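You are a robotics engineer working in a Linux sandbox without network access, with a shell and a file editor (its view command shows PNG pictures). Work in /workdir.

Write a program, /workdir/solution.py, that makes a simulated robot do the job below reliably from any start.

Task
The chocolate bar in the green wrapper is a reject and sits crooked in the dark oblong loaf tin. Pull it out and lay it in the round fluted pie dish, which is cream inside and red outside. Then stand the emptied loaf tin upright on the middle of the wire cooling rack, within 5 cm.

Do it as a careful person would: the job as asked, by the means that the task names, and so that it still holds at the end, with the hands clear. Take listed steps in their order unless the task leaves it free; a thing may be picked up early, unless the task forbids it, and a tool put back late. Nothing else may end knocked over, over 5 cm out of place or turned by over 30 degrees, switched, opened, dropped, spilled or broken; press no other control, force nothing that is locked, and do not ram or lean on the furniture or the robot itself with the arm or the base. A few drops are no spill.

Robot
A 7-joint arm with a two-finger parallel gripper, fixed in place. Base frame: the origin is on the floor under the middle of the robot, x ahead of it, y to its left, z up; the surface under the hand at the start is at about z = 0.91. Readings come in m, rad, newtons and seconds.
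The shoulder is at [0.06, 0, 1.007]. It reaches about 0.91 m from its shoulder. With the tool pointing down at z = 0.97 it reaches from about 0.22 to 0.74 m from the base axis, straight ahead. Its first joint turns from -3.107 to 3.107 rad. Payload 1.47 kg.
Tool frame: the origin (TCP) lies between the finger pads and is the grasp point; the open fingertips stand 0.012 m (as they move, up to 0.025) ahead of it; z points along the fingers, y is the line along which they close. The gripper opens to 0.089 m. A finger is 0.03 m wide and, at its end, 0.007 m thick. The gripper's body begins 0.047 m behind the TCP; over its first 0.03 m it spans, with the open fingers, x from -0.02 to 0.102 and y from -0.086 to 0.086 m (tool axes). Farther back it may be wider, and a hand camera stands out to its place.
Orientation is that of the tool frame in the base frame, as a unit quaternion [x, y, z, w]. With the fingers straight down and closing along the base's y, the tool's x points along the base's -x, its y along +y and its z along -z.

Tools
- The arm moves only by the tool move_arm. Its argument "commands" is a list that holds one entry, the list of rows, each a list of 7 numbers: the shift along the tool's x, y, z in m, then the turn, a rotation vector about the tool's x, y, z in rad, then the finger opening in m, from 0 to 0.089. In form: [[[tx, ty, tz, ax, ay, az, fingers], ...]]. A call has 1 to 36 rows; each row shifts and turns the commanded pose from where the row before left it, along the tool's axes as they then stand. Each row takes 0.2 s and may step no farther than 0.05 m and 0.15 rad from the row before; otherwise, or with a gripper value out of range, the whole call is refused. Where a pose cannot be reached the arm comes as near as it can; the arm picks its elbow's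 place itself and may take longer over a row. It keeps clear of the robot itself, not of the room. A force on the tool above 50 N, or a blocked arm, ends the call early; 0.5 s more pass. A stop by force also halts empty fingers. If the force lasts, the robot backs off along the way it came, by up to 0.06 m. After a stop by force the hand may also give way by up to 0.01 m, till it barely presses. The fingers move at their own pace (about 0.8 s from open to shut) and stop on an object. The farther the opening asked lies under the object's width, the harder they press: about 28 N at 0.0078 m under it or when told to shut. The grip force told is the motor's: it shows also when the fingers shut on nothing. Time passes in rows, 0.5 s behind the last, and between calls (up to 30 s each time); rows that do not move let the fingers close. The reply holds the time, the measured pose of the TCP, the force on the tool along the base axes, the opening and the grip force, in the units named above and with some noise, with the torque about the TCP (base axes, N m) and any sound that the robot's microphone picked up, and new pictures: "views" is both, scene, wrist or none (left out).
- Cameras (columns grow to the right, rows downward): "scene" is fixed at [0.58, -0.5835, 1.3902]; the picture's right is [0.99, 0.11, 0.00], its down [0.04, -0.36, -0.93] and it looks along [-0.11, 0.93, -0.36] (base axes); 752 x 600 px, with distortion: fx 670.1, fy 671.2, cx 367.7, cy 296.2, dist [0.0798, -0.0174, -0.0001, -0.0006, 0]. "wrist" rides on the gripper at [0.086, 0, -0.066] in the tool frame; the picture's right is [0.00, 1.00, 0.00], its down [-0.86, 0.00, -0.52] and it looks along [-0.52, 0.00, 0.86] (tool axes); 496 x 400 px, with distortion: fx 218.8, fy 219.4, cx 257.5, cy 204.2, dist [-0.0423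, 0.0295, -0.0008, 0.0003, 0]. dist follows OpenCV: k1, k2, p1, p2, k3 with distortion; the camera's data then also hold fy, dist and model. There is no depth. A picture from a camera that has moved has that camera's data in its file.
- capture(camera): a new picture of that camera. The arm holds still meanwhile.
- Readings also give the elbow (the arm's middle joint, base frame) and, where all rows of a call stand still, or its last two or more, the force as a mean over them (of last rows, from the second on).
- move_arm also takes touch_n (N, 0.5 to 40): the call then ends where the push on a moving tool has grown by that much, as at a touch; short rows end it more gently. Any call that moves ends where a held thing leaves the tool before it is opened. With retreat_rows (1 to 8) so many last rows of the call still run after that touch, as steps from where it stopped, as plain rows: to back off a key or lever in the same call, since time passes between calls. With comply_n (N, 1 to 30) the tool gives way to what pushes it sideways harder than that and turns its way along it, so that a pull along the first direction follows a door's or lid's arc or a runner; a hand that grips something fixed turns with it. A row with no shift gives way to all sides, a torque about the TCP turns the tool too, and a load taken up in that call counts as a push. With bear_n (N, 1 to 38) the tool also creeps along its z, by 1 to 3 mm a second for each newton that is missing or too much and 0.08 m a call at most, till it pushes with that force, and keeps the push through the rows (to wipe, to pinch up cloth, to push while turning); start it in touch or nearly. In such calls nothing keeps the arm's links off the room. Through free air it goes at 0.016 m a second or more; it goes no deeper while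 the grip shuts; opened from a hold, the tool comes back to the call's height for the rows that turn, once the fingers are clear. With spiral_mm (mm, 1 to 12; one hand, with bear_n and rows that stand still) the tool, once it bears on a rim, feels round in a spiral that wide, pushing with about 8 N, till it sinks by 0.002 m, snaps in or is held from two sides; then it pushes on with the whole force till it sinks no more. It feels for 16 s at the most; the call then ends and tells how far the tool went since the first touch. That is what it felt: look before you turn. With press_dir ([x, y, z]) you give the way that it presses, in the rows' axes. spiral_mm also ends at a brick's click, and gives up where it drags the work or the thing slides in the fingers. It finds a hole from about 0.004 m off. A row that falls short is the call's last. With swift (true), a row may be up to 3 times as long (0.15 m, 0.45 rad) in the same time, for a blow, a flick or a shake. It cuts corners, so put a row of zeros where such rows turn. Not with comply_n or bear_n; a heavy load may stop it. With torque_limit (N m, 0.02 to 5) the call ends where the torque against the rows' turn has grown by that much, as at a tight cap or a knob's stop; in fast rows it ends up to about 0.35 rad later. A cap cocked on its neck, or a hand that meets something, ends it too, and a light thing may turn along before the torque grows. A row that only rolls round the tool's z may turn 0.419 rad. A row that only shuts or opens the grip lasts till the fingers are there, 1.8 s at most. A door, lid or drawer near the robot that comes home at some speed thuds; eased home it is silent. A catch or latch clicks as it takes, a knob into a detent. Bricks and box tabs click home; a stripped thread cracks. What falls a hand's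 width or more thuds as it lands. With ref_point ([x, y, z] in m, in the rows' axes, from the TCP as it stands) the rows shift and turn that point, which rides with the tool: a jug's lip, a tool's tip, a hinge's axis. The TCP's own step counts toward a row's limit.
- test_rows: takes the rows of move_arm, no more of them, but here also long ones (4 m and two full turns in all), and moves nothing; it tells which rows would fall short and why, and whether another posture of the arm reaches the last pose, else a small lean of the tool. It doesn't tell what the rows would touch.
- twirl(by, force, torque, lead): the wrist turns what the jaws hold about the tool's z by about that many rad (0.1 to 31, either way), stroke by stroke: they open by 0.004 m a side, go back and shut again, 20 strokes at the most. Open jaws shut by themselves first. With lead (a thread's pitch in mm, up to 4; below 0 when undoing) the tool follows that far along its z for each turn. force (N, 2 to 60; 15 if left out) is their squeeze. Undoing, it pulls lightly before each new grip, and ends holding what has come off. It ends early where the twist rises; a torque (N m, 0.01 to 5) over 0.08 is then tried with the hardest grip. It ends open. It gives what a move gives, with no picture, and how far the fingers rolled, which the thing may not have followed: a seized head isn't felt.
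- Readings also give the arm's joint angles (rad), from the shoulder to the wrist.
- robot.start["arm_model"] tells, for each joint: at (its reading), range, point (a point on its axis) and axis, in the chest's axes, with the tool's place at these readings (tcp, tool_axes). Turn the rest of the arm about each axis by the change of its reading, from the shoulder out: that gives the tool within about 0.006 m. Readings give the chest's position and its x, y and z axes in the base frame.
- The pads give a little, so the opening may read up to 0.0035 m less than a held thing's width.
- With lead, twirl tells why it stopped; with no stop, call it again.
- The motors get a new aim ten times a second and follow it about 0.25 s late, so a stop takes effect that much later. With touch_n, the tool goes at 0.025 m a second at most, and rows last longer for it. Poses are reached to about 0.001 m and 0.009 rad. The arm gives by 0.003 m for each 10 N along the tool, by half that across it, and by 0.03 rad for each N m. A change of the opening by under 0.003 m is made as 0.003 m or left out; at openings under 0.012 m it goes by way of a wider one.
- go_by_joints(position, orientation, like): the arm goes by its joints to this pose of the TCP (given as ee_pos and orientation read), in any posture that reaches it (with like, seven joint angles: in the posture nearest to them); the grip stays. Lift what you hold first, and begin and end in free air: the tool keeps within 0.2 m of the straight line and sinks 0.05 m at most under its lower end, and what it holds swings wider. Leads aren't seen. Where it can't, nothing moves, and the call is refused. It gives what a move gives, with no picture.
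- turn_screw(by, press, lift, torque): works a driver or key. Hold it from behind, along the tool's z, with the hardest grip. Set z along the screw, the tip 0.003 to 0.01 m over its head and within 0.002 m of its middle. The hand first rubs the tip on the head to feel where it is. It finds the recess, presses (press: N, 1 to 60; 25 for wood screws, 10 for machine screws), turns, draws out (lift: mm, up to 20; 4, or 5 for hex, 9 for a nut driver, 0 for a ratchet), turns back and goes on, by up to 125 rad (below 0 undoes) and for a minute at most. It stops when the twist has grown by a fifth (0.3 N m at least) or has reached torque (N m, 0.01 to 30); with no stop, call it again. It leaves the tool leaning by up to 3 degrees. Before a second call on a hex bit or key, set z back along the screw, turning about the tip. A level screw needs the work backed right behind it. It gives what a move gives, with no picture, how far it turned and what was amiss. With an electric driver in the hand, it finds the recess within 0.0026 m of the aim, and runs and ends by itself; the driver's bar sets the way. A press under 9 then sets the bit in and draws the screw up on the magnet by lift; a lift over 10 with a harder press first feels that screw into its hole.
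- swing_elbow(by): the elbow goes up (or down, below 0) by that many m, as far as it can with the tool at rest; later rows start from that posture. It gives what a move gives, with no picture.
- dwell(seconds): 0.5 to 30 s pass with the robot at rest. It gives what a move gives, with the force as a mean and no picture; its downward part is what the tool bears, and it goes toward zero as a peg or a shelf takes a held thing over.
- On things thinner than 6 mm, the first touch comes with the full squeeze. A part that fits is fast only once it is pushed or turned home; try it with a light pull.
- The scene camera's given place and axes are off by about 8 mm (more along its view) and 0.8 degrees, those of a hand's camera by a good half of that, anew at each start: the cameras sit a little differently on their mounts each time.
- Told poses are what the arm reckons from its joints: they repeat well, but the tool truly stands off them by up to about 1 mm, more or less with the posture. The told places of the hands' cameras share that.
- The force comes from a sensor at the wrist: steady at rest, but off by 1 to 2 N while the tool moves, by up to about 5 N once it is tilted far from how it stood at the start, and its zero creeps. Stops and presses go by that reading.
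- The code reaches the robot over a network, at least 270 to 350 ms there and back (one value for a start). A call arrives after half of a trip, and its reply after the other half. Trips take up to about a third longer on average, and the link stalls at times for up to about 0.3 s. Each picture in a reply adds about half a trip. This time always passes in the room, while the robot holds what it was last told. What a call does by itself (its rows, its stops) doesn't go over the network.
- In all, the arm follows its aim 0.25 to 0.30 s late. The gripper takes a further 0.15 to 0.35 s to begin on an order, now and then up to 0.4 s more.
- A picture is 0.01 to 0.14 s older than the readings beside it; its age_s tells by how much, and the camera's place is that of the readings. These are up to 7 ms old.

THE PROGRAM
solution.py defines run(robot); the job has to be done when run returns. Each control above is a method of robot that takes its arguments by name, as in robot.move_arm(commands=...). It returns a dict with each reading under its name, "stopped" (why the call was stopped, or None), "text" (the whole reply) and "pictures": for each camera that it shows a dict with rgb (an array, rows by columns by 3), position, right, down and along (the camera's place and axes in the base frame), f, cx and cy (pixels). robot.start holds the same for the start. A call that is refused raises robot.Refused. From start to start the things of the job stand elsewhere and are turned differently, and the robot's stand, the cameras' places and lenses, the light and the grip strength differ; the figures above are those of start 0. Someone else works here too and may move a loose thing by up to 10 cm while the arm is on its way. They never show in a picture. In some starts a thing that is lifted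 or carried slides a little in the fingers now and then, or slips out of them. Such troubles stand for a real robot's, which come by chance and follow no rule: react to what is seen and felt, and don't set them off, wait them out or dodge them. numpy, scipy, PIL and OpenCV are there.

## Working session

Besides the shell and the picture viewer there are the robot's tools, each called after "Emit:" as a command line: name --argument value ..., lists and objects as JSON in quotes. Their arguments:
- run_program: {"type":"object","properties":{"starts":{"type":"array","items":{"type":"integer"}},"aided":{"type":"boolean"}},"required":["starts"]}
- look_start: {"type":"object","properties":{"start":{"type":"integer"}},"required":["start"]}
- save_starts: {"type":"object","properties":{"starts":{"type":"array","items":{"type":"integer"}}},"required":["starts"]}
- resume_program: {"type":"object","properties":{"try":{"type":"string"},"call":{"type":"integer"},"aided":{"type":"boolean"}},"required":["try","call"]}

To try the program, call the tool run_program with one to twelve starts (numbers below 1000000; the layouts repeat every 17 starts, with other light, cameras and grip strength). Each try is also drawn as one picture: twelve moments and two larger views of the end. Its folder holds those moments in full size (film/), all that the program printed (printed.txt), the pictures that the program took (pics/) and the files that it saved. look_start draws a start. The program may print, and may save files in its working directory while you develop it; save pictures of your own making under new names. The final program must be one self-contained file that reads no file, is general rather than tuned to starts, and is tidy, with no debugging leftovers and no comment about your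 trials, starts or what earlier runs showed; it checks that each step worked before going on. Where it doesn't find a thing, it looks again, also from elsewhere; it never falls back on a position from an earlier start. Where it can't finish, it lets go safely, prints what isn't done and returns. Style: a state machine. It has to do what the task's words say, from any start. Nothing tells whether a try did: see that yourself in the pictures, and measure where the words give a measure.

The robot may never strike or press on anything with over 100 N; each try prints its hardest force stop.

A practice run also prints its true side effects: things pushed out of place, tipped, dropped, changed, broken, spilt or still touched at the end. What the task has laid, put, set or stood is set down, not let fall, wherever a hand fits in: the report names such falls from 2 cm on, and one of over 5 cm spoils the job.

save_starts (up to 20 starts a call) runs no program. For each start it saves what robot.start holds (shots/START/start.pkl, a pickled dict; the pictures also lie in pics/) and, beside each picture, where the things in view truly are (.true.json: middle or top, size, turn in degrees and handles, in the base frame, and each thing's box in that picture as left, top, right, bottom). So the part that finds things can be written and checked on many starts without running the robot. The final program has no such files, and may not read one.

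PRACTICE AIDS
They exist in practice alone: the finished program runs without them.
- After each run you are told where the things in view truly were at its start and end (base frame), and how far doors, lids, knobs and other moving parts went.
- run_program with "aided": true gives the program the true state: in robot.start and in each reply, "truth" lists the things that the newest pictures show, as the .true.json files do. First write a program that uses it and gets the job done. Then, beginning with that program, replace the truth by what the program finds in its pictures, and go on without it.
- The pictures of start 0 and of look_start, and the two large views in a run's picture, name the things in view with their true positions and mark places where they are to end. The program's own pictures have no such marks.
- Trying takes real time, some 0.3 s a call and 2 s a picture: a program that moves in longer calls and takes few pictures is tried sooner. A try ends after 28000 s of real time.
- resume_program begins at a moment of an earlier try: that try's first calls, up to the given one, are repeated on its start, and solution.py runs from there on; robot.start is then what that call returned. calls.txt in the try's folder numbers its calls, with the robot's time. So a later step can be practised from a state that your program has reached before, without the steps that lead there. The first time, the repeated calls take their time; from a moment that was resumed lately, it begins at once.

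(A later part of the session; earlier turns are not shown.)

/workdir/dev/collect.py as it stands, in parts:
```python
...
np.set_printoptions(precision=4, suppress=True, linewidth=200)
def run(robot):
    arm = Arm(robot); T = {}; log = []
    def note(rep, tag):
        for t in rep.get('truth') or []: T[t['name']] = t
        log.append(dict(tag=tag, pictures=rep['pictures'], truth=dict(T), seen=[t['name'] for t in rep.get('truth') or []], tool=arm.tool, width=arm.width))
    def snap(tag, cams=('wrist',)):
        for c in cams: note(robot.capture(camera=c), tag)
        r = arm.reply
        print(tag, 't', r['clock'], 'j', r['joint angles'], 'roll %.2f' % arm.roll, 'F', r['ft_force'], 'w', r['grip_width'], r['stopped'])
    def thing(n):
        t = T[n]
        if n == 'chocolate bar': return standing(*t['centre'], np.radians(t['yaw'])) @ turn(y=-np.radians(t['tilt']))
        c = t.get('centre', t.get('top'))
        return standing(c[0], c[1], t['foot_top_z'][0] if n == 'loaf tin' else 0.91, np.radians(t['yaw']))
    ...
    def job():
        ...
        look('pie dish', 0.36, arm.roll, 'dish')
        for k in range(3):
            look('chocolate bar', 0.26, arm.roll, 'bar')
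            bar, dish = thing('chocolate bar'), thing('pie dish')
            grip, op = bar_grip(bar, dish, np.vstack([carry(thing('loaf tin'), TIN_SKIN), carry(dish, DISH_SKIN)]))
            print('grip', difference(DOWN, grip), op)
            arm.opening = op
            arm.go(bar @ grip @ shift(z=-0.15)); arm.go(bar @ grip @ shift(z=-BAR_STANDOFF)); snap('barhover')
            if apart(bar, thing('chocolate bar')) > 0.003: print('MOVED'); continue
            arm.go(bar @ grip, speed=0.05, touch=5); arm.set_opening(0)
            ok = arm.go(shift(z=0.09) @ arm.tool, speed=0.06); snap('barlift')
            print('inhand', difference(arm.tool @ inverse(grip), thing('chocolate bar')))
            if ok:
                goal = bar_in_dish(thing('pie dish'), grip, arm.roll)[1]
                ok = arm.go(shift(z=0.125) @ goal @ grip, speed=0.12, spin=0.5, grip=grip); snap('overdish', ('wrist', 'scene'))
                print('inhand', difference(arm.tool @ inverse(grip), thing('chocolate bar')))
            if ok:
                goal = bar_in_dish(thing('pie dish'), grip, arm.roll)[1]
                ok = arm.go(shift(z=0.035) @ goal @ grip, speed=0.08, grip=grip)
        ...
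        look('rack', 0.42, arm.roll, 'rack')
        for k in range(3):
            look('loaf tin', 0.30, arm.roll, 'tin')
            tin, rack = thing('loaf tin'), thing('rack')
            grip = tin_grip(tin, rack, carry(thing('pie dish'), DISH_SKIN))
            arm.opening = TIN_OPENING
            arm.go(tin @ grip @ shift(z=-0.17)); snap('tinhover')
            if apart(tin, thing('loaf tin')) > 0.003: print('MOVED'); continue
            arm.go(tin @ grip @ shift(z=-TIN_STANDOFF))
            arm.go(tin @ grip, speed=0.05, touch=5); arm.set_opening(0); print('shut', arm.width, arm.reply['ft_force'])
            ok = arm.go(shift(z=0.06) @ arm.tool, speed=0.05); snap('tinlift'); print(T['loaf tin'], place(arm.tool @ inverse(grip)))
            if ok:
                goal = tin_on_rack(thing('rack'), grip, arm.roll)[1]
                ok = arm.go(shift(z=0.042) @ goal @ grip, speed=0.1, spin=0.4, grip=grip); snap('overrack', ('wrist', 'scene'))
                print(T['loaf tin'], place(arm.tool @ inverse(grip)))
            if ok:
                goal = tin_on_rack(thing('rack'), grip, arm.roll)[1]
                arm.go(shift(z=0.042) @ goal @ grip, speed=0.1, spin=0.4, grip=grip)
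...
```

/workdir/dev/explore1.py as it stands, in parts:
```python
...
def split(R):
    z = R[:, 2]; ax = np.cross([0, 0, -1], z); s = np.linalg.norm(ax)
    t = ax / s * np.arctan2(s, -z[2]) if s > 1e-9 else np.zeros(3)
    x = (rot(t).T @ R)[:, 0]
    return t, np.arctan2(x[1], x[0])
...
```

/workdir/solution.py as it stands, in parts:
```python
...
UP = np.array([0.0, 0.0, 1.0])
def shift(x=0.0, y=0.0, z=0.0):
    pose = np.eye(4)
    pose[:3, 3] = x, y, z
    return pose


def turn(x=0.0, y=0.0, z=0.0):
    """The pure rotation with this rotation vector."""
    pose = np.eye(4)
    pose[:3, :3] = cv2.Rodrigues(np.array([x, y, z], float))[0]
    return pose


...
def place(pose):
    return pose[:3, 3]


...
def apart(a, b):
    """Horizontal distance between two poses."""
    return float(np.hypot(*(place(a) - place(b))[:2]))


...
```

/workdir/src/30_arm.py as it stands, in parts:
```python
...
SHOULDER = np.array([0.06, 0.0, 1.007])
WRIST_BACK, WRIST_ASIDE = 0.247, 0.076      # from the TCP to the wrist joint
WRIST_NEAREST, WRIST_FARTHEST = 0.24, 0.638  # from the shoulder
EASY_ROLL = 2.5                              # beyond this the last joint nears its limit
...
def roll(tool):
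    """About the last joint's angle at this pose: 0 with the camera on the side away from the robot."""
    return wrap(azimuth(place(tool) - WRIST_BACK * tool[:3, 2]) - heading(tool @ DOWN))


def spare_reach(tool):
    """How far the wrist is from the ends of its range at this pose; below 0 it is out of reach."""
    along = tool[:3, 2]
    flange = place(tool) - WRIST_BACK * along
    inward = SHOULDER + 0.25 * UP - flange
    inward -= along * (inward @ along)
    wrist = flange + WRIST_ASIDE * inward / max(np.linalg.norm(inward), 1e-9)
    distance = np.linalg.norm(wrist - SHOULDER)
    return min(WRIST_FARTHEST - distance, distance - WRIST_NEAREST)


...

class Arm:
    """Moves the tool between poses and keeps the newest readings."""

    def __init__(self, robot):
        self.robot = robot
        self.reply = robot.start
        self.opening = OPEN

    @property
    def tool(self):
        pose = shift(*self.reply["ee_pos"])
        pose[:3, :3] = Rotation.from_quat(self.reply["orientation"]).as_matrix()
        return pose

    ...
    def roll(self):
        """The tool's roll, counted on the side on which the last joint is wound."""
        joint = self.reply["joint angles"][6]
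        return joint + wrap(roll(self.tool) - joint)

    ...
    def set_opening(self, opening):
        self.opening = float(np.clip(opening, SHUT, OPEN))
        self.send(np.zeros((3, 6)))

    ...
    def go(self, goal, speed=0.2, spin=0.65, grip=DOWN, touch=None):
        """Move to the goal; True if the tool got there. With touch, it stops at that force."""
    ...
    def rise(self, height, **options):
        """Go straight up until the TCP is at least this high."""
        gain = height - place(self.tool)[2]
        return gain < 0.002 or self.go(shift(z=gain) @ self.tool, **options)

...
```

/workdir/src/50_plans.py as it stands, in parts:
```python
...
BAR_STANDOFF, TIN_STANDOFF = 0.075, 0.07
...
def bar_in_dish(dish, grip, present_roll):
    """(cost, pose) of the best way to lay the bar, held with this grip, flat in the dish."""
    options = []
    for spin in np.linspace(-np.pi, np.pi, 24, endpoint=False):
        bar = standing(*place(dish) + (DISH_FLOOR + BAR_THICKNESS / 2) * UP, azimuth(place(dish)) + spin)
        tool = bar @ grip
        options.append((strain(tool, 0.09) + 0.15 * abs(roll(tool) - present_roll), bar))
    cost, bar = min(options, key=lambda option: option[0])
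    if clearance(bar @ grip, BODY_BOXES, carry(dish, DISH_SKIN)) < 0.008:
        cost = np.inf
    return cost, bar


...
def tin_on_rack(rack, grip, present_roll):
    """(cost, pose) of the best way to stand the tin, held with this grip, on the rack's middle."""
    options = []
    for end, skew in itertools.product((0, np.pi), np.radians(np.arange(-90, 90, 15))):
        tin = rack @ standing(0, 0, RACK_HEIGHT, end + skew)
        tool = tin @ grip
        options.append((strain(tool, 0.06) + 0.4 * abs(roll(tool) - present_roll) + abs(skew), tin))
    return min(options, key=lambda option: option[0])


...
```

```bash
cd /workdir; python3 - <<'E'
s=open('dev/collect.py').read()
s=s.replace("def run(robot):\n","_out=open('out.txt','w')\n_print=print\ndef print(*a): _print(*a,file=_out,flush=True)\ndef run(robot):\n")
s=s.replace("""            arm.go(tin @ grip @ shift(z=-TIN_STANDOFF))
""","""            arm.go(tin @ grip @ shift(z=-0.11)); snap('tinhover2')
            if apart(tin, thing('loaf tin')) > 0.003: print('MOVED'); arm.rise(1.15); continue
            arm.go(tin @ grip @ shift(z=-TIN_STANDOFF)); snap('tinhover3')
            if apart(tin, thing('loaf tin')) > 0.003: print('MOVED'); arm.rise(1.15); continue
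""")
s=s.replace("""touch=5); arm.set_opening(0); print('shut'""","""touch=5); snap('tinat')
            if apart(tin, thing('loaf tin')) > 0.003: print('MOVED'); arm.rise(1.15); continue
            arm.set_opening(0); print('shut'""")
s=s.replace("""touch=5); arm.set_opening(0)
            ok = arm.go(shift(z=0.09)""","""touch=5); snap('barat')
            if apart(bar, thing('chocolate bar')) > 0.003: print('MOVED'); arm.rise(1.15); continue
            arm.set_opening(0)
            ok = arm.go(shift(z=0.09)""")
s=s.replace("print('MOVED'); continue","print('MOVED'); arm.rise(1.15); continue")
open('dev/collect.py','w').write(s)
s=open('src/30_arm.py').read()
a=s.index('def spare_reach');b=s.index('class Arm')
s=s[:a]+'''def wrist_joint(tool):
    along = tool[:3, 2]
    flange = place(tool) - WRIST_BACK * along
    inward = SHOULDER + 0.25 * UP - flange
    inward -= along * (inward @ along)
    return flange + WRIST_ASIDE * inward / max(np.linalg.norm(inward), 1e-9)


def spare_reach(tool):
    """How far the wrist is from the ends of its range at this pose; below 0 it is out of reach."""
    distance = np.linalg.norm(wrist_joint(tool) - SHOULDER)
    return min(WRIST_FARTHEST - distance, distance - WRIST_NEAREST)


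def wrist_bend(tool):
    """The angle between the forearm's axis and the tool, with the elbow up."""
    reach = wrist_joint(tool) - SHOULDER
    distance = np.linalg.norm(reach)
    at_wrist = np.arccos(np.clip((distance ** 2 + FOREARM ** 2 - UPPER_ARM ** 2) / (2 * distance * FOREARM), -1, 1))
    slope = np.arcsin(reach[2] / distance) - at_wrist - FOREARM_CRANK
    forearm = (turn(z=np.arctan2(reach[1], reach[0])) @ turn(y=-slope))[:3, 0]
    return np.arccos(np.clip(forearm @ tool[:3, 2], -1, 1))


def strain(tool, reserve=0.03):
    """A cost for poses near the arm's limits or with a straight wrist, infinite out of reach."""
    spare = spare_reach(tool)
    if spare < 0:
        return np.inf
    return (20 * max(reserve - spare, 0) + 6 * max(abs(roll(tool)) - EASY_ROLL, 0)
            + 8 * max(0.5 - wrist_bend(tool), 0))


'''+s[b:]
s=s.replace("WRIST_BACK, WRIST_ASIDE =","UPPER_ARM, FOREARM, FOREARM_CRANK = 0.298, 0.351, 0.222\nWRIST_BACK, WRIST_ASIDE =")
open('src/30_arm.py','w').write(s)
s=open('src/50_plans.py').read()
s=s.replace("strain(tool, 0.09)","strain(tool, 0.06)")
open('src/50_plans.py','w').write(s)
E
cat src/10* src/20* src/30* src/50* dev/collect.py > solution.py
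```

```text
(no output)
```

Emit:
run_program --starts '[18,19,20,21,24,25,27,28,29,30,32,33]' --aided true

```text
start 18: the program ran to its end; ended at 147 s after 82 calls; force stops 0; side effects: none; picture: runs/005_start18/film.png
truly, at the start (base frame, m): chocolate bar middle [0.591, 0.525, 0.919], turned -137.0 degrees; pie dish top [0.678, 0.216, 0.917], turned -176.0 degrees; loaf tin middle [0.37, 0.056, 0.945], turned -97.0 degrees; rack top [0.575, -0.308, 0.928], turned -89.0 degrees; cooling rack middle [0.575, -0.308, 0.919], turned -89.0 degrees
truly, at the end (base frame, m): chocolate bar middle [0.591, 0.525, 0.919], turned -137.0 degrees; pie dish top [0.678, 0.216, 0.917], turned -176.0 degrees; loaf tin middle [0.578, -0.308, 0.963], turned 91.0 degrees; rack top [0.575, -0.308, 0.928], turned -89.0 degrees; cooling rack middle [0.575, -0.308, 0.919], turned -89.0 degrees; red canister lid middle [0.8, -0.4, 1.065], turned -90.0 degrees; red canister middle [0.8, -0.4, 0.99], turned -90.0 degrees
truly, parts that move: cooker-side drawer slides from 0 (shut) to 380 (open) mm: 0 at the start, 0 to 0 on the way, 0 at the end; microwave timer dial turns from 0 (shut) to 270 (open) degrees: 0 at the start, 0 to 0 on the way, 0 at the end; microwave power dial turns from -60 (shut) to 60 (open) degrees: 60 at the start, 60 to 60 on the way, 60 at the end

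start 19: the program ran to its end; ended at 110 s after 53 calls; force stops 0; side effects: none; picture: runs/005_start19/film.png
truly, at the start (base frame, m): chocolate bar middle [0.352, 0.568, 0.964], turned -132.0 degrees; pie dish top [0.081, 0.528, 0.917], turned 46.0 degrees; loaf tin middle [0.367, 0.584, 0.945], turned -42.0 degrees; rack top [0.635, 0.236, 0.928], turned 134.0 degrees; pie dish middle [0.081, 0.528, 0.933], turned 46.0 degrees; cooker oven dial middle [-0.102, 0.594, 0.857], turned to 0.0 degrees (shut 0.0, open 260.0); cooker-side drawer middle [0.195, 0.52, 0.771], slid to 0.0 (shut 0.0, open 0.38)
truly, at the end (base frame, m): chocolate bar middle [0.082, 0.528, 0.924], turned -138.0 degrees; pie dish top [0.082, 0.528, 0.917], turned 46.0 degrees; loaf tin middle [0.636, 0.238, 0.963], turned -46.0 degrees; rack top [0.635, 0.236, 0.928], turned 134.0 degrees; cooling rack middle [0.635, 0.236, 0.919], turned 134.0 degrees; red canister lid middle [0.848, 0.354, 1.065], turned -45.0 degrees; red canister middle [0.848, 0.354, 0.99], turned -45.0 degrees
truly, parts that move: cooker oven dial turns from 0 (shut) to 260 (open) degrees: 0 at the start, 0 to 0 on the way, 0 at the end; cooker-side drawer slides from 0 (shut) to 380 (open) mm: 0 at the start, 0 to 0 on the way, 0 at the end; cooker front right knob turns from 180 (shut) to 0 (open) degrees: 180 at the start, 180 to 180 on the way, 180 at the end; microwave timer dial turns from 0 (shut) to 270 (open) degrees: 0 at the start, 0 to 0 on the way, 0 at the end; microwave power dial turns from -60 (shut) to 60 (open) degrees: 60 at the start, 60 to 60 on the way, 60 at the end

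start 20: the program ran to its end; ended at 110 s after 53 calls; force stops 0; side effects: none; picture: runs/005_start20/film.png
truly, at the start (base frame, m): chocolate bar middle [0.34, 0.381, 0.964], turned -45.0 degrees; pie dish top [0.16, 0.55, 0.917], turned -134.0 degrees; loaf tin middle [0.325, 0.396, 0.945], turned 45.0 degrees; rack top [0.573, 0.234, 0.928], turned -45.0 degrees; pie dish middle [0.16, 0.55, 0.932], turned -134.0 degrees
truly, at the end (base frame, m): chocolate bar middle [0.161, 0.55, 0.924], turned -40.0 degrees; pie dish top [0.16, 0.55, 0.917], turned -134.0 degrees; loaf tin middle [0.575, 0.235, 0.963], turned -45.0 degrees; rack top [0.573, 0.234, 0.928], turned -45.0 degrees; cooling rack middle [0.573, 0.234, 0.919], turned -45.0 degrees; red canister lid middle [0.848, 0.354, 1.065], turned -45.0 degrees
truly, parts that move: corner drawer slides from 0 (shut) to 380 (open) mm: 0 at the start, 0 to 0 on the way, 0 at the end; cooker oven dial turns from 0 (shut) to 260 (open) degrees: 0 at the start, 0 to 0 on the way, 0 at the end; cooker front right knob turns from 180 (shut) to 0 (open) degrees: 180 at the start, 180 to 180 on the way, 180 at the end

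start 21: the program ran to its end; ended at 125 s after 62 calls; force stops 0; side effects: none; picture: runs/005_start21/film.png
truly, at the start (base frame, m): chocolate bar middle [0.45, 0.234, 0.964], turned -54.0 degrees; pie dish top [0.23, 0.593, 0.917], turned 146.0 degrees; loaf tin middle [0.438, 0.251, 0.945], turned 36.0 degrees; rack top [0.776, 0.105, 0.928], turned -39.0 degrees; pie dish middle [0.23, 0.593, 0.932], turned 146.0 degrees
truly, at the end (base frame, m): chocolate bar middle [0.23, 0.592, 0.924], turned -31.0 degrees; pie dish top [0.23, 0.593, 0.917], turned 146.0 degrees; loaf tin middle [0.781, 0.108, 0.963], turned -39.0 degrees; rack top [0.776, 0.105, 0.928], turned -39.0 degrees; cooling rack middle [0.776, 0.105, 0.919], turned -39.0 degrees; red canister lid middle [0.884, 0.318, 1.065], turned -45.0 degrees; microwave power dial middle [0.907, -0.154, 1.113], turned to 60.0 degrees (shut -60.0, open 60.0); red canister middle [0.884, 0.318, 0.99], turned -45.0 degrees; microwave timer dial middle [0.907, -0.154, 1.03], turned to 0.0 degrees (shut 0.0, open 270.0)
truly, parts that move: corner drawer slides from 0 (shut) to 380 (open) mm: 0 at the start, 0 to 0 on the way, 0 at the end; cooker-side drawer slides from 0 (shut) to 380 (open) mm: 0 at the start, 0 to 0 on the way, 0 at the end; cooker oven dial turns from 0 (shut) to 260 (open) degrees: 0 at the start, 0 to 0 on the way, 0 at the end; microwave power dial turns from -60 (shut) to 60 (open) degrees: 60 at the start, 60 to 60 on the way, 60 at the end; microwave timer dial turns from 0 (shut) to 270 (open) degrees: 0 at the start, 0 to 0 on the way, 0 at the end; microwave door turns from 0 (shut) to 92 (open) degrees: 0 at the start, 0 to 0 on the way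, 0 at the end

start 24: the program ran to its end; ended at 128 s after 62 calls; force stops 0; side effects: none; picture: runs/005_start24/film.png
truly, at the start (base frame, m): chocolate bar middle [0.305, 0.416, 0.964], turned -45.0 degrees; pie dish top [0.16, 0.631, 0.917], turned -47.0 degrees; loaf tin middle [0.29, 0.431, 0.945], turned 45.0 degrees; rack top [0.622, 0.258, 0.928], turned 128.0 degrees; pie dish middle [0.16, 0.631, 0.932], turned -47.0 degrees
truly, at the end (base frame, m): chocolate bar middle [0.159, 0.632, 0.924], turned -39.0 degrees; pie dish top [0.16, 0.631, 0.917], turned -47.0 degrees; loaf tin middle [0.626, 0.26, 0.963], turned -53.0 degrees; rack top [0.622, 0.258, 0.928], turned 128.0 degrees; cooling rack middle [0.622, 0.258, 0.919], turned 128.0 degrees; red canister lid middle [0.813, 0.389, 1.065], turned -45.0 degrees; red canister middle [0.813, 0.389, 0.99], turned -45.0 degrees
truly, parts that move: corner drawer slides from 0 (shut) to 380 (open) mm: 0 at the start, 0 to 0 on the way, 0 at the end; cooker-side drawer slides from 0 (shut) to 380 (open) mm: 0 at the start, 0 to 0 on the way, 0 at the end; cooker oven dial turns from 0 (shut) to 260 (open) degrees: 0 at the start, 0 to 0 on the way, 0 at the end; microwave timer dial turns from 0 (shut) to 270 (open) degrees: 0 at the start, 0 to 0 on the way, 0 at the end

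start 25: the program ran to its end; ended at 112 s after 53 calls; force stops 0; side effects: none; picture: runs/005_start25/film.png
truly, at the start (base frame, m): chocolate bar middle [0.467, -0.019, 0.964], turned -92.0 degrees; pie dish top [0.51, 0.258, 0.917], turned 0.0 degrees; loaf tin middle [0.469, 0.002, 0.945], turned -2.0 degrees; pie dish middle [0.51, 0.258, 0.932], turned 0.0 degrees; cooker oven dial middle [0.298, 0.442, 0.857], turned to 0.0 degrees (shut 0.0, open 260.0); cooker front right knob middle [0.298, 0.573, 0.857], turned to 180.0 degrees (shut 180.0, open 0.0)
truly, at the end (base frame, m): chocolate bar middle [0.51, 0.256, 0.924], turned -75.0 degrees; pie dish top [0.51, 0.258, 0.917], turned 0.0 degrees; loaf tin middle [0.43, -0.238, 0.963], turned -1.0 degrees; rack top [0.429, -0.239, 0.928], turned -1.0 degrees; cooling rack middle [0.429, -0.239, 0.919], turned -1.0 degrees
truly, parts that move: cooker oven dial turns from 0 (shut) to 260 (open) degrees: 0 at the start, 0 to 0 on the way, 0 at the end; cooker front right knob turns from 180 (shut) to 0 (open) degrees: 180 at the start, 180 to 180 on the way, 180 at the end; corner drawer slides from 0 (shut) to 380 (open) mm: 0 at the start, 0 to 0 on the way, 0 at the end; cooker-side drawer slides from 0 (shut) to 380 (open) mm: 0 at the start, 0 to 0 on the way, 0 at the end; microwave timer dial turns from 0 (shut) to 270 (open) degrees: 0 at the start, 0 to 0 on the way, 0 at the end; microwave power dial turns from -60 (shut) to 60 (open) degrees: 60 at the start, 60 to 60 on the way, 60 at the end

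start 27: the program ran to its end; ended at 110 s after 53 calls; force stops 0; side effects: none; picture: runs/005_start27/film.png
truly, at the start (base frame, m): chocolate bar middle [0.21, 0.338, 0.964], turned -141.0 degrees; pie dish top [0.305, 0.61, 0.917], turned 134.0 degrees; loaf tin middle [0.227, 0.352, 0.945], turned -51.0 degrees; rack top [0.643, 0.234, 0.928], turned -45.0 degrees; cooling rack middle [0.643, 0.234, 0.919], turned -45.0 degrees; corner drawer middle [0.523, 0.262, 0.77], slid to 0.0 (shut 0.0, open 0.38)
truly, at the end (base frame, m): chocolate bar middle [0.305, 0.611, 0.924], turned -127.0 degrees; pie dish top [0.305, 0.61, 0.917], turned 134.0 degrees; loaf tin middle [0.644, 0.236, 0.963], turned -45.0 degrees; rack top [0.643, 0.234, 0.928], turned -45.0 degrees; cooling rack middle [0.643, 0.234, 0.919], turned -45.0 degrees
truly, parts that move: corner drawer slides from 0 (shut) to 380 (open) mm: 0 at the start, 0 to 0 on the way, 0 at the end; cooker-side drawer slides from 0 (shut) to 380 (open) mm: 0 at the start, 0 to 0 on the way, 0 at the end; cooker oven dial turns from 0 (shut) to 260 (open) degrees: 0 at the start, 0 to 0 on the way, 0 at the end

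start 28: the program ran to its end; ended at 108 s after 53 calls; force stops 0; side effects: none; picture: runs/005_start28/film.png
truly, at the start (base frame, m): chocolate bar middle [0.352, 0.35, 0.964], turned -42.0 degrees; pie dish top [0.212, 0.594, 0.917], turned -45.0 degrees; loaf tin middle [0.336, 0.364, 0.945], turned 48.0 degrees; rack top [0.525, 0.222, 0.928], turned 48.0 degrees; pie dish middle [0.212, 0.594, 0.932], turned -45.0 degrees; cooker-side drawer middle [0.23, 0.556, 0.771], slid to 0.0 (shut 0.0, open 0.38)
truly, at the end (base frame, m): chocolate bar middle [0.212, 0.595, 0.924], turned -30.0 degrees; pie dish top [0.212, 0.594, 0.917], turned -45.0 degrees; loaf tin middle [0.524, 0.222, 0.963], turned 48.0 degrees; rack top [0.525, 0.222, 0.928], turned 48.0 degrees; cooling rack middle [0.525, 0.222, 0.919], turned 48.0 degrees
truly, parts that move: cooker-side drawer slides from 0 (shut) to 380 (open) mm: 0 at the start, 0 to 0 on the way, 0 at the end; corner drawer slides from 0 (shut) to 380 (open) mm: 0 at the start, 0 to 0 on the way, 0 at the end; cooker oven dial turns from 0 (shut) to 260 (open) degrees: 0 at the start, 0 to 0 on the way, 0 at the end; microwave power dial turns from -60 (shut) to 60 (open) degrees: 60 at the start, 60 to 60 on the way, 60 at the end; microwave timer dial turns from 0 (shut) to 270 (open) degrees: 0 at the start, 0 to 0 on the way, 0 at the end

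start 29: the program ran to its end; ended at 132 s after 62 calls; force stops 0; side effects: none; picture: runs/005_start29/film.png
truly, at the start (base frame, m): chocolate bar middle [0.317, 0.412, 0.964], turned 145.0 degrees; pie dish top [0.188, 0.585, 0.917], turned -130.0 degrees; loaf tin middle [0.334, 0.4, 0.945], turned -125.0 degrees; rack top [0.62, 0.226, 0.928], turned -47.0 degrees; pie dish middle [0.188, 0.585, 0.932], turned -130.0 degrees; cooker oven dial middle [-0.102, 0.594, 0.857], turned to 0.0 degrees (shut 0.0, open 260.0); cooker-side drawer middle [0.195, 0.52, 0.771], slid to 0.0 (shut 0.0, open 0.38)
truly, at the end (base frame, m): chocolate bar middle [0.188, 0.585, 0.924], turned -177.0 degrees; pie dish top [0.188, 0.585, 0.917], turned -130.0 degrees; loaf tin middle [0.622, 0.227, 0.963], turned 133.0 degrees; rack top [0.62, 0.226, 0.928], turned -47.0 degrees; cooling rack middle [0.62, 0.226, 0.919], turned -47.0 degrees; red canister lid middle [0.849, 0.354, 1.065], turned -45.0 degrees; red canister middle [0.849, 0.354, 0.99], turned -45.0 degrees
truly, parts that move: cooker oven dial turns from 0 (shut) to 260 (open) degrees: 0 at the start, 0 to 0 on the way, 0 at the end; cooker-side drawer slides from 0 (shut) to 380 (open) mm: 0 at the start, 0 to 0 on the way, 0 at the end; corner drawer slides from 0 (shut) to 380 (open) mm: 0 at the start, 0 to 0 on the way, 0 at the end; cooker front right knob turns from 180 (shut) to 0 (open) degrees: 180 at the start, 180 to 180 on the way, 180 at the end; microwave power dial turns from -60 (shut) to 60 (open) degrees: 60 at the start, 60 to 60 on the way, 60 at the end

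start 30: the program ran to its end; ended at 111 s after 53 calls; force stops 0; side effects: none; picture: runs/005_start30/film.png
truly, at the start (base frame, m): chocolate bar middle [0.421, 0.404, 0.964], turned -55.0 degrees; pie dish top [0.299, 0.646, 0.917], turned 136.0 degrees; loaf tin middle [0.409, 0.422, 0.945], turned 35.0 degrees; rack top [0.677, 0.19, 0.928], turned -43.0 degrees; pie dish middle [0.299, 0.646, 0.932], turned 136.0 degrees
truly, at the end (base frame, m): chocolate bar middle [0.3, 0.647, 0.924], turned -65.0 degrees; pie dish top [0.299, 0.646, 0.917], turned 136.0 degrees; loaf tin middle [0.679, 0.189, 0.963], turned -43.0 degrees; rack top [0.677, 0.19, 0.928], turned -43.0 degrees; cooling rack middle [0.677, 0.19, 0.919], turned -43.0 degrees; red canister lid middle [0.884, 0.319, 1.065], turned -45.0 degrees; red canister middle [0.884, 0.319, 0.99], turned -45.0 degrees
truly, parts that move: corner drawer slides from 0 (shut) to 380 (open) mm: 0 at the start, 0 to 0 on the way, 0 at the end; cooker-side drawer slides from 0 (shut) to 380 (open) mm: 0 at the start, 0 to 0 on the way, 0 at the end; cooker oven dial turns from 0 (shut) to 260 (open) degrees: 0 at the start, 0 to 0 on the way, 0 at the end; microwave timer dial turns from 0 (shut) to 270 (open) degrees: 0 at the start, 0 to 0 on the way, 0 at the end; microwave power dial turns from -60 (shut) to 60 (open) degrees: 60 at the start, 60 to 60 on the way, 60 at the end

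start 32: the program ran to its end; ended at 115 s after 53 calls; force stops 0; side effects: rack was pushed out of place; picture: runs/005_start32/film.png
truly, at the start (base frame, m): chocolate bar middle [0.376, 0.416, 0.964], turned -45.0 degrees; pie dish top [0.121, 0.542, 0.917], turned 122.0 degrees; loaf tin middle [0.361, 0.431, 0.945], turned 45.0 degrees; rack top [0.564, 0.274, 0.928], turned -129.0 degrees; pie dish middle [0.121, 0.542, 0.932], turned 122.0 degrees; cooling rack middle [0.564, 0.274, 0.919], turned -129.0 degrees; cooker-side drawer middle [0.23, 0.555, 0.771], slid to 0.0 (shut 0.0, open 0.38); corner drawer middle [0.488, 0.297, 0.77], slid to 0.0 (shut 0.0, open 0.38)
truly, at the end (base frame, m): chocolate bar middle [0.121, 0.543, 0.924], turned -36.0 degrees; pie dish top [0.121, 0.542, 0.917], turned 122.0 degrees; loaf tin middle [0.709, 0.173, 0.945], turned 51.0 degrees; rack top [0.85, 0.06, 0.928], turned -129.0 degrees; microwave power dial middle [0.907, -0.083, 1.113], turned to 60.0 degrees (shut -60.0, open 60.0); batter bowl middle [0.627, -0.165, 0.978], turned -21.0 degrees; cooling rack middle [0.85, 0.06, 0.919], turned -129.0 degrees; red canister lid middle [0.884, 0.389, 1.065], turned -45.0 degrees; microwave timer dial middle [0.907, -0.083, 1.03], turned to 0.0 degrees (shut 0.0, open 270.0)
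truly, parts that move: cooker-side drawer slides from 0 (shut) to 380 (open) mm: 0 at the start, 0 to 0 on the way, 0 at the end; corner drawer slides from 0 (shut) to 380 (open) mm: 0 at the start, 0 to 0 on the way, 0 at the end; cooker oven dial turns from 0 (shut) to 260 (open) degrees: 0 at the start, 0 to 0 on the way, 0 at the end; cooker front right knob turns from 180 (shut) to 0 (open) degrees: 180 at the start, 180 to 180 on the way, 180 at the end; microwave timer dial turns from 0 (shut) to 270 (open) degrees: 0 at the start, 0 to 0 on the way, 0 at the end; microwave power dial turns from -60 (shut) to 60 (open) degrees: 60 at the start, 60 to 60 on the way, 60 at the end; microwave door turns from 0 (shut) to 92 (open) degrees: 0 at the start, 0 to 0 on the way, 0 at the end

start 33: the program ran to its end; ended at 126 s after 62 calls; force stops 0; side effects: none; picture: runs/005_start33/film.png
truly, at the start (base frame, m): chocolate bar middle [0.348, 0.376, 0.964], turned 131.0 degrees; pie dish top [0.282, 0.596, 0.917], turned -40.0 degrees; loaf tin middle [0.362, 0.359, 0.945], turned -139.0 degrees; rack top [0.696, 0.253, 0.928], turned -39.0 degrees; cooker oven dial middle [-0.031, 0.594, 0.857], turned to 0.0 degrees (shut 0.0, open 260.0); pie dish middle [0.282, 0.596, 0.932], turned -40.0 degrees
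truly, at the end (base frame, m): chocolate bar middle [0.282, 0.596, 0.924], turned 160.0 degrees; pie dish top [0.282, 0.596, 0.917], turned -40.0 degrees; loaf tin middle [0.696, 0.254, 0.963], turned 141.0 degrees; rack top [0.696, 0.253, 0.928], turned -39.0 degrees; cooling rack middle [0.696, 0.253, 0.919], turned -39.0 degrees; red canister lid middle [0.919, 0.354, 1.065], turned -45.0 degrees
truly, parts that move: cooker oven dial turns from 0 (shut) to 260 (open) degrees: 0 at the start, 0 to 0 on the way, 0 at the end; corner drawer slides from 0 (shut) to 380 (open) mm: 0 at the start, 0 to 0 on the way, 0 at the end; cooker-side drawer slides from 0 (shut) to 380 (open) mm: 0 at the start, 0 to 0 on the way, 0 at the end; microwave power dial turns from -60 (shut) to 60 (open) degrees: 60 at the start, 60 to 60 on the way, 60 at the end; microwave timer dial turns from 0 (shut) to 270 (open) degrees: 0 at the start, 0 to 0 on the way, 0 at the end
```

View /workdir/runs/005_start18/film.png

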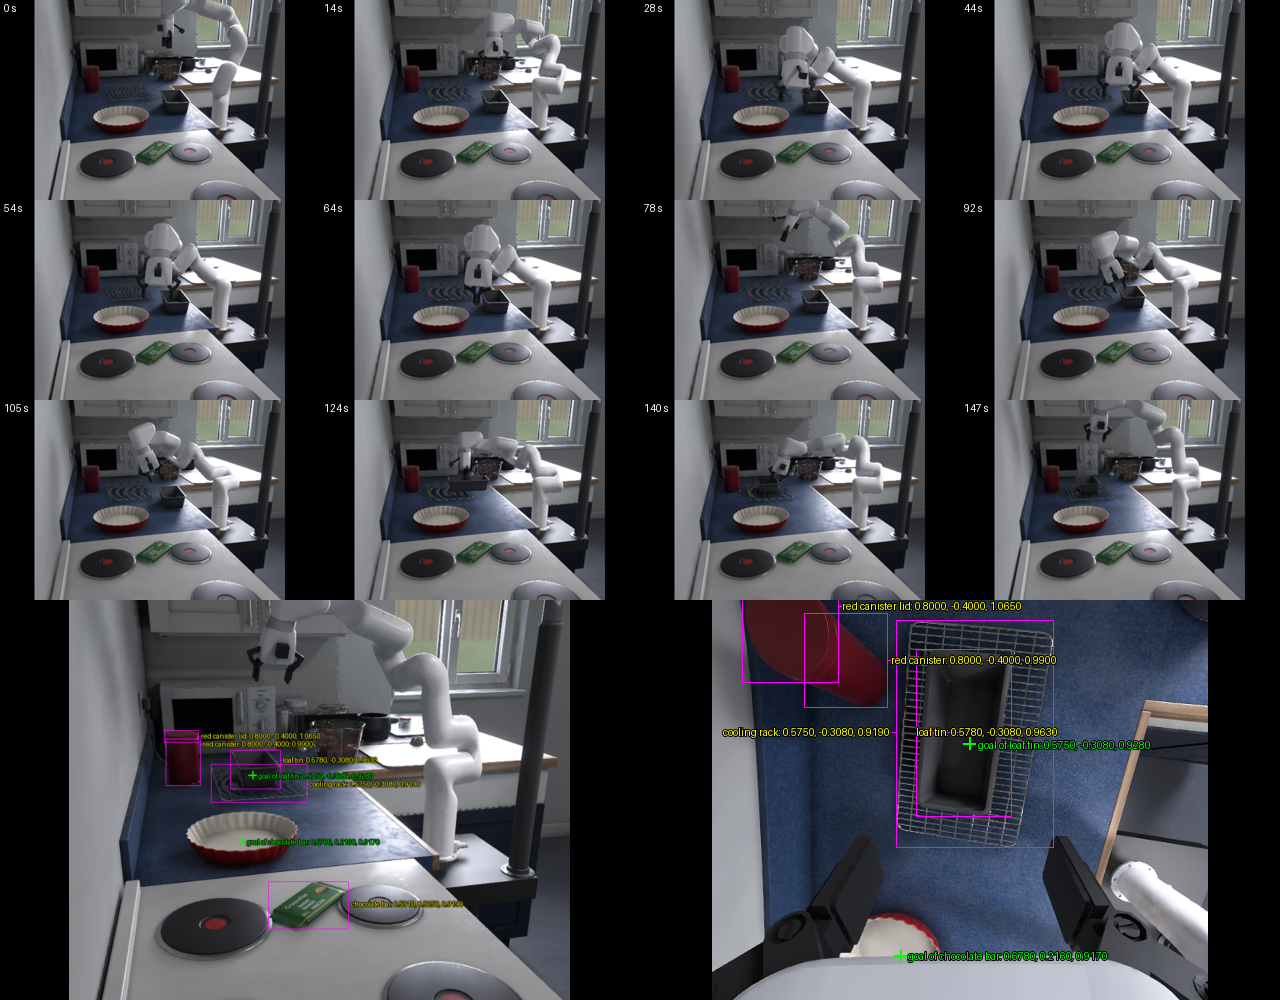

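View /workdir/runs/005_start32/film.png

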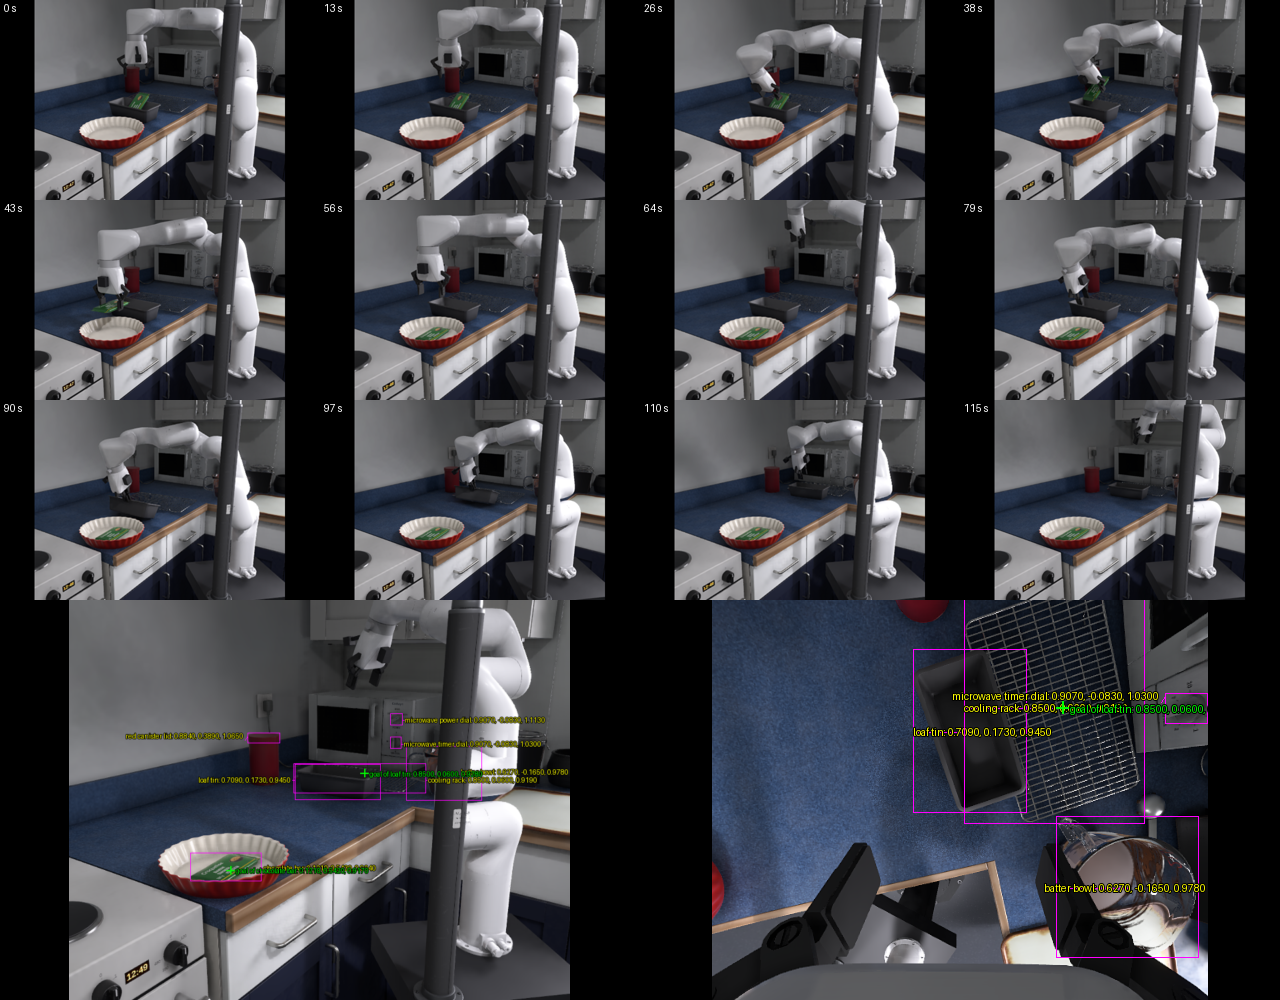

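```bash
cd /workdir; for s in 18 19 20 21 24 25 27 28 29 30 32 33; do echo "== $s: $(grep -E -B1 'MOVED|LOST|SHORT' runs/005_start$s/out.txt | cut -c1-22 | tr '\n' ' ') $(grep -E 'inhand' runs/005_start$s/out.txt | awk '{gsub(/[\[\]]/,""); printf "(%.3f %.3f %.2f)", $2,$4,$6}') $(grep -o "'tilt': [0-9]*, 'foot_top_z': [^}]*" runs/005_start$s/out.txt | cut -c8-11 | tr '\n' ' ')"; done; tail -9 runs/005_start32/out.txt | cut -c1-200; grep -m1 "chocolate" runs/005_start18/out.txt
```

```text
== 18: inhand [-0.0714 -0.012 LOST -- inhand [-0.073  -0.009 LOST -- inhand [-0.0733 -0.012 LOST -- tinhover3 t 92.3 j [2. MOVED  (-0.071 -0.162 -0.11)(-0.073 -0.168 -0.05)(-0.073 -0.166 -0.06)  0,   3,   0,  
== 19:  (-0.000 -0.003 0.05)(0.000 -0.003 -0.03)  0,   4,   4,  
== 20:  (0.000 -0.001 -0.00)(0.000 -0.001 0.00)  0,   3,   4,  
== 21: tinhover3 t 79.0 j [0. MOVED  (0.001 -0.002 -0.00)(0.001 -0.001 0.00)  0,   4,   5,  
== 24: tinhover3 t 78.4 j [0. MOVED  (0.000 -0.001 0.00)(-0.001 -0.001 0.00)  0,   3,   3,  
== 25:  (0.001 -0.001 0.00)(0.002 -0.002 -0.02)  0,   4,   5,  
== 27:  (-0.001 -0.000 -0.00)(0.000 -0.001 0.00)  0,   4,   4,  
== 28:  (0.001 -0.001 0.00)(-0.000 -0.000 0.00)  0,   4,   4,  
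== 29: tinhover3 t 81.5 j [0. MOVED  (0.000 0.000 0.00)(-0.001 0.001 -0.02)  0,   4,   3,  
== 30:  (0.000 -0.000 -0.01)(0.001 -0.000 0.00)  0,   4,   4,  
== 32:  (-0.000 0.000 -0.00)(-0.001 -0.004 -0.02)  0,   19,  21, 
== 33: tinhover3 t 79.2 j [0. MOVED  (-0.001 -0.000 0.00)(-0.000 0.000 -0.02)  0,   3,   4,  
tinat t 83.5 j [0.843, 0.391, 0.459, 1.587, -0.525, 1.436, 0.639] roll 0.44 F [-0.1, 0.3, -0.2] w 0.0445 None
shut 0.0109 [-0.1, 0.3, -0.2]
tinlift t 90.5 j [0.86, 0.372, 0.464, 1.438, -0.506, 1.59, 0.578] roll 0.44 F [0.6, -0.1, -2.8] w 0.0099 None
{'name': 'loaf tin', 'centre': [0.362, 0.437, 0.959], 'size': [0.25, 0.13, 0.07], 'yaw': 45.0, 'tilt': 19, 'foot_top_z': [0.904, 1.013]} [0.3611 0.4306 0.9708]
overrack t 95.6 j [0.485, 0.208, 0.298, 1.67, -0.487, 1.26, 0.033] roll -0.12 F [-2.2, 3.1, 2.3] w 0.0099 None
{'name': 'loaf tin', 'centre': [0.563, 0.283, 0.96], 'size': [0.25, 0.13, 0.07], 'yaw': 51.0, 'tilt': 21, 'foot_top_z': [0.904, 1.016]} [0.5631 0.2759 0.9728]
touch [0.0005 0.0004 0.01  ] [0.3, 1.5, -1.8] stopped in row 13: the force on the tool changed by as much as was asked; the commanded pose now lies on the row's line, as far along as the tool got
end t 113.5 j [0.08, 0.096, 0.12, 1.206, 0.091, 1.454, -0.368] roll -0.39 F [-0.1, 0.0, -0.5] w 0.089 None
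end t 113.5 j [0.08, 0.096, 0.12, 1.206, 0.091, 1.454, -0.368] roll -0.39 F [-0.1, 0.0, -0.5] w 0.089 None
{'name': 'chocolate bar', 'centre': [0.591, 0.525, 0.919], 'size': [0.165, 0.076, 0.013], 'yaw': -137.0, 'tilt': 0, 'foot_top_z': [0.912, 0.925]}
```

```bash
cd /workdir; sed -n 5,11p runs/005_start18/out.txt | cut -c1-260; cat > dev/data.py <<'E'
import pickle,glob,numpy as np,cv2,re
def load(run): return pickle.load(open(f'/workdir/runs/{run}/log.pkl','rb'))
def find(run,tag,cam='wrist',k=0): return [e for e in load(run) if e['tag'].split()[0]==tag and cam in e['pictures']][k]
def sheet(ims,cols,W,out='/workdir/dev/z.png',labels=None,aspect=0.8):
    o=[]
    for i,im in enumerate(ims):
        im=cv2.resize(np.ascontiguousarray(im),(W,int(W*aspect)),interpolation=cv2.INTER_CUBIC if im.shape[1]<W else cv2.INTER_AREA)
        if im.ndim==2: im=cv2.cvtColor(im,cv2.COLOR_GRAY2RGB)
        if labels: cv2.putText(im,str(labels[i]),(4,14),0,0.45,(255,255,0),1)
        o.append(im[:,:,::-1])
    while len(o)%cols: o.append(o[0]*0)
    cv2.imwrite(out,np.vstack([np.hstack(o[i:i+cols]) for i in range(0,len(o),cols)]))
RUNS=sorted(r.split('/')[-2] for r in glob.glob('/workdir/runs/00[45]_*/log.pkl'))
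E
cd dev; python3 -c "
from data import *
L=[('005_start32','tinhover3'),('005_start32','tinat'),('005_start32','tinlift'),('005_start30','tinlift'),('005_start30','overrack'),('005_start21','tinhover3'),('005_start30','barhover'),('005_start30','barlift'),('005_start30','overdish'),('005_start21','overdish'),('005_start21','rack'),('005_start18','barat')]
sheet([find(r,t)['pictures']['wrist']['rgb'] for r,t in L],4,400,labels=[r[4:]+t for r,t in L])
"
```

```text
bar t 22.5 j [3.058, -0.78, -1.89, 1.112, -0.543, 1.278, -1.091] roll -1.44 F [-0.1, 0.3, 0.4] w 0.0887 None
grip [ 0.      0.     -0.0164  0.5455  0.     -3.0939] 0.089
barhover t 26.3 j [3.058, -0.967, -1.592, 1.11, -0.941, 1.396, -0.613] roll -1.08 F [0.1, 0.1, 0.3] w 0.0887 None
barat t 28.0 j [3.058, -0.991, -1.574, 1.121, -0.976, 1.396, -0.559] roll -1.03 F [-0.1, 0.0, 0.0] w 0.0887 None
barlift t 32.5 j [3.067, -0.988, -1.576, 1.103, -0.974, 1.405, -0.564] roll -1.04 F [-0.1, -0.2, 0.0] w 0.0 None
inhand [-0.0714 -0.0124 -0.1623 -0.1368 -0.1055 -0.8818]
LOST
```

View /workdir/dev/z.png

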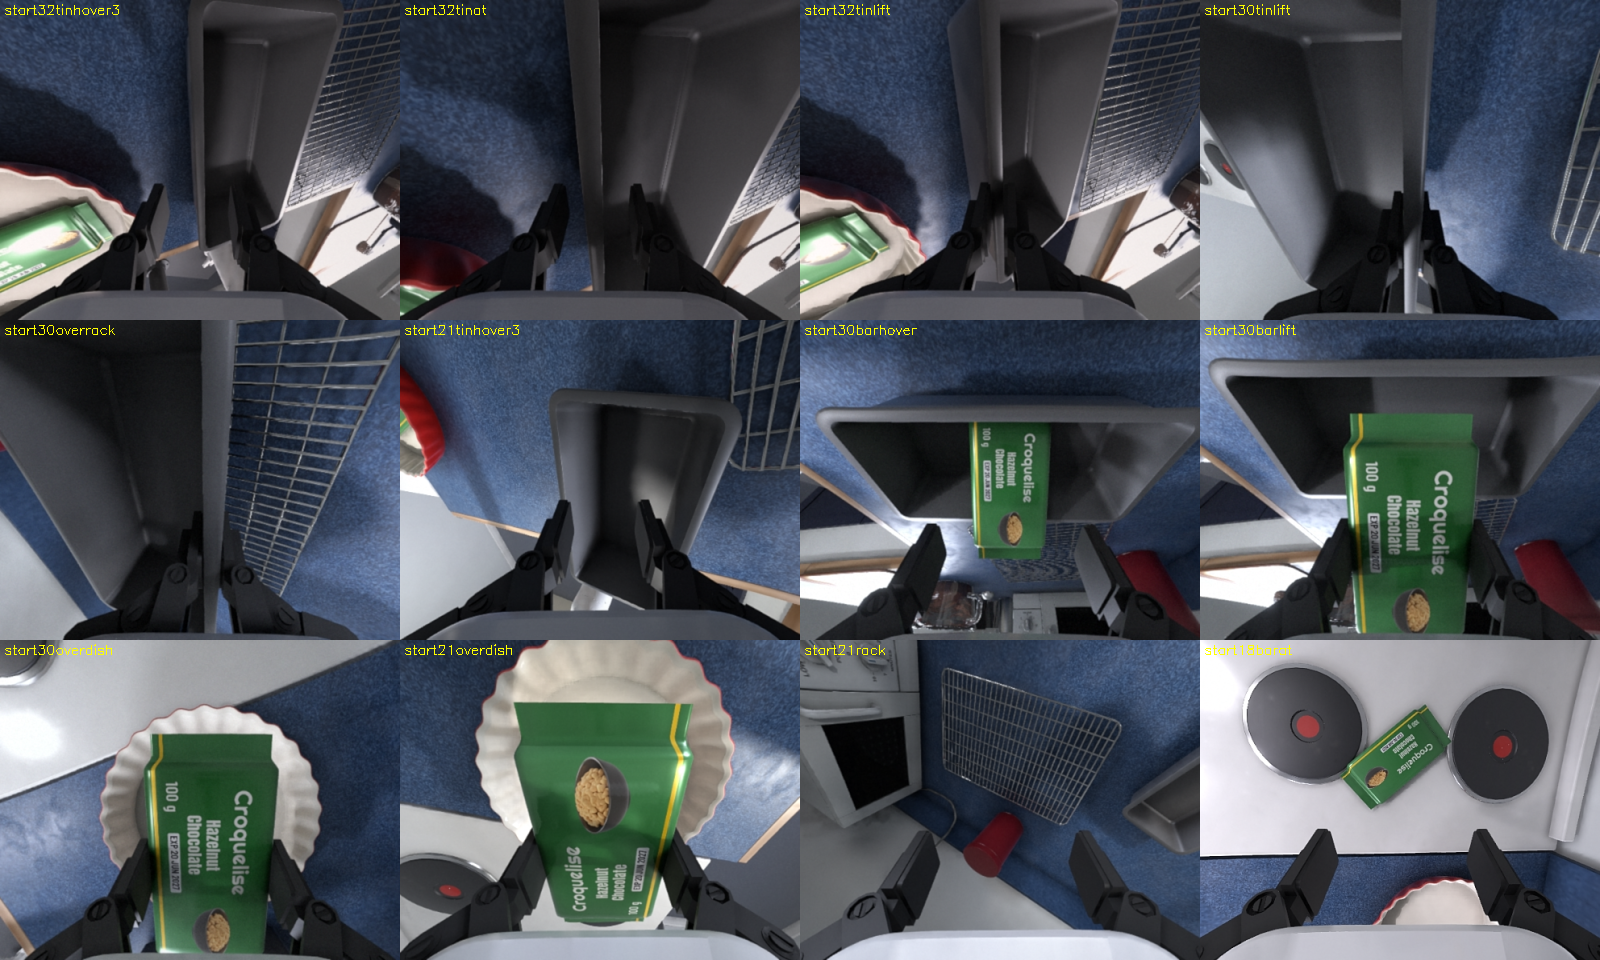

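Emit:
save_starts --starts '[35,52,69,86,103,120]'

```text
shots/35: start.pkl, pics/000_scene.true.json, pics/000_wrist.true.json
shots/52: start.pkl, pics/000_scene.true.json, pics/000_wrist.true.json
shots/69: start.pkl, pics/000_scene.true.json, pics/000_wrist.true.json
shots/86: start.pkl, pics/000_scene.true.json, pics/000_wrist.true.json
shots/103: start.pkl, pics/000_scene.true.json, pics/000_wrist.true.json
start 120: the simulator could not run this start; take another
```

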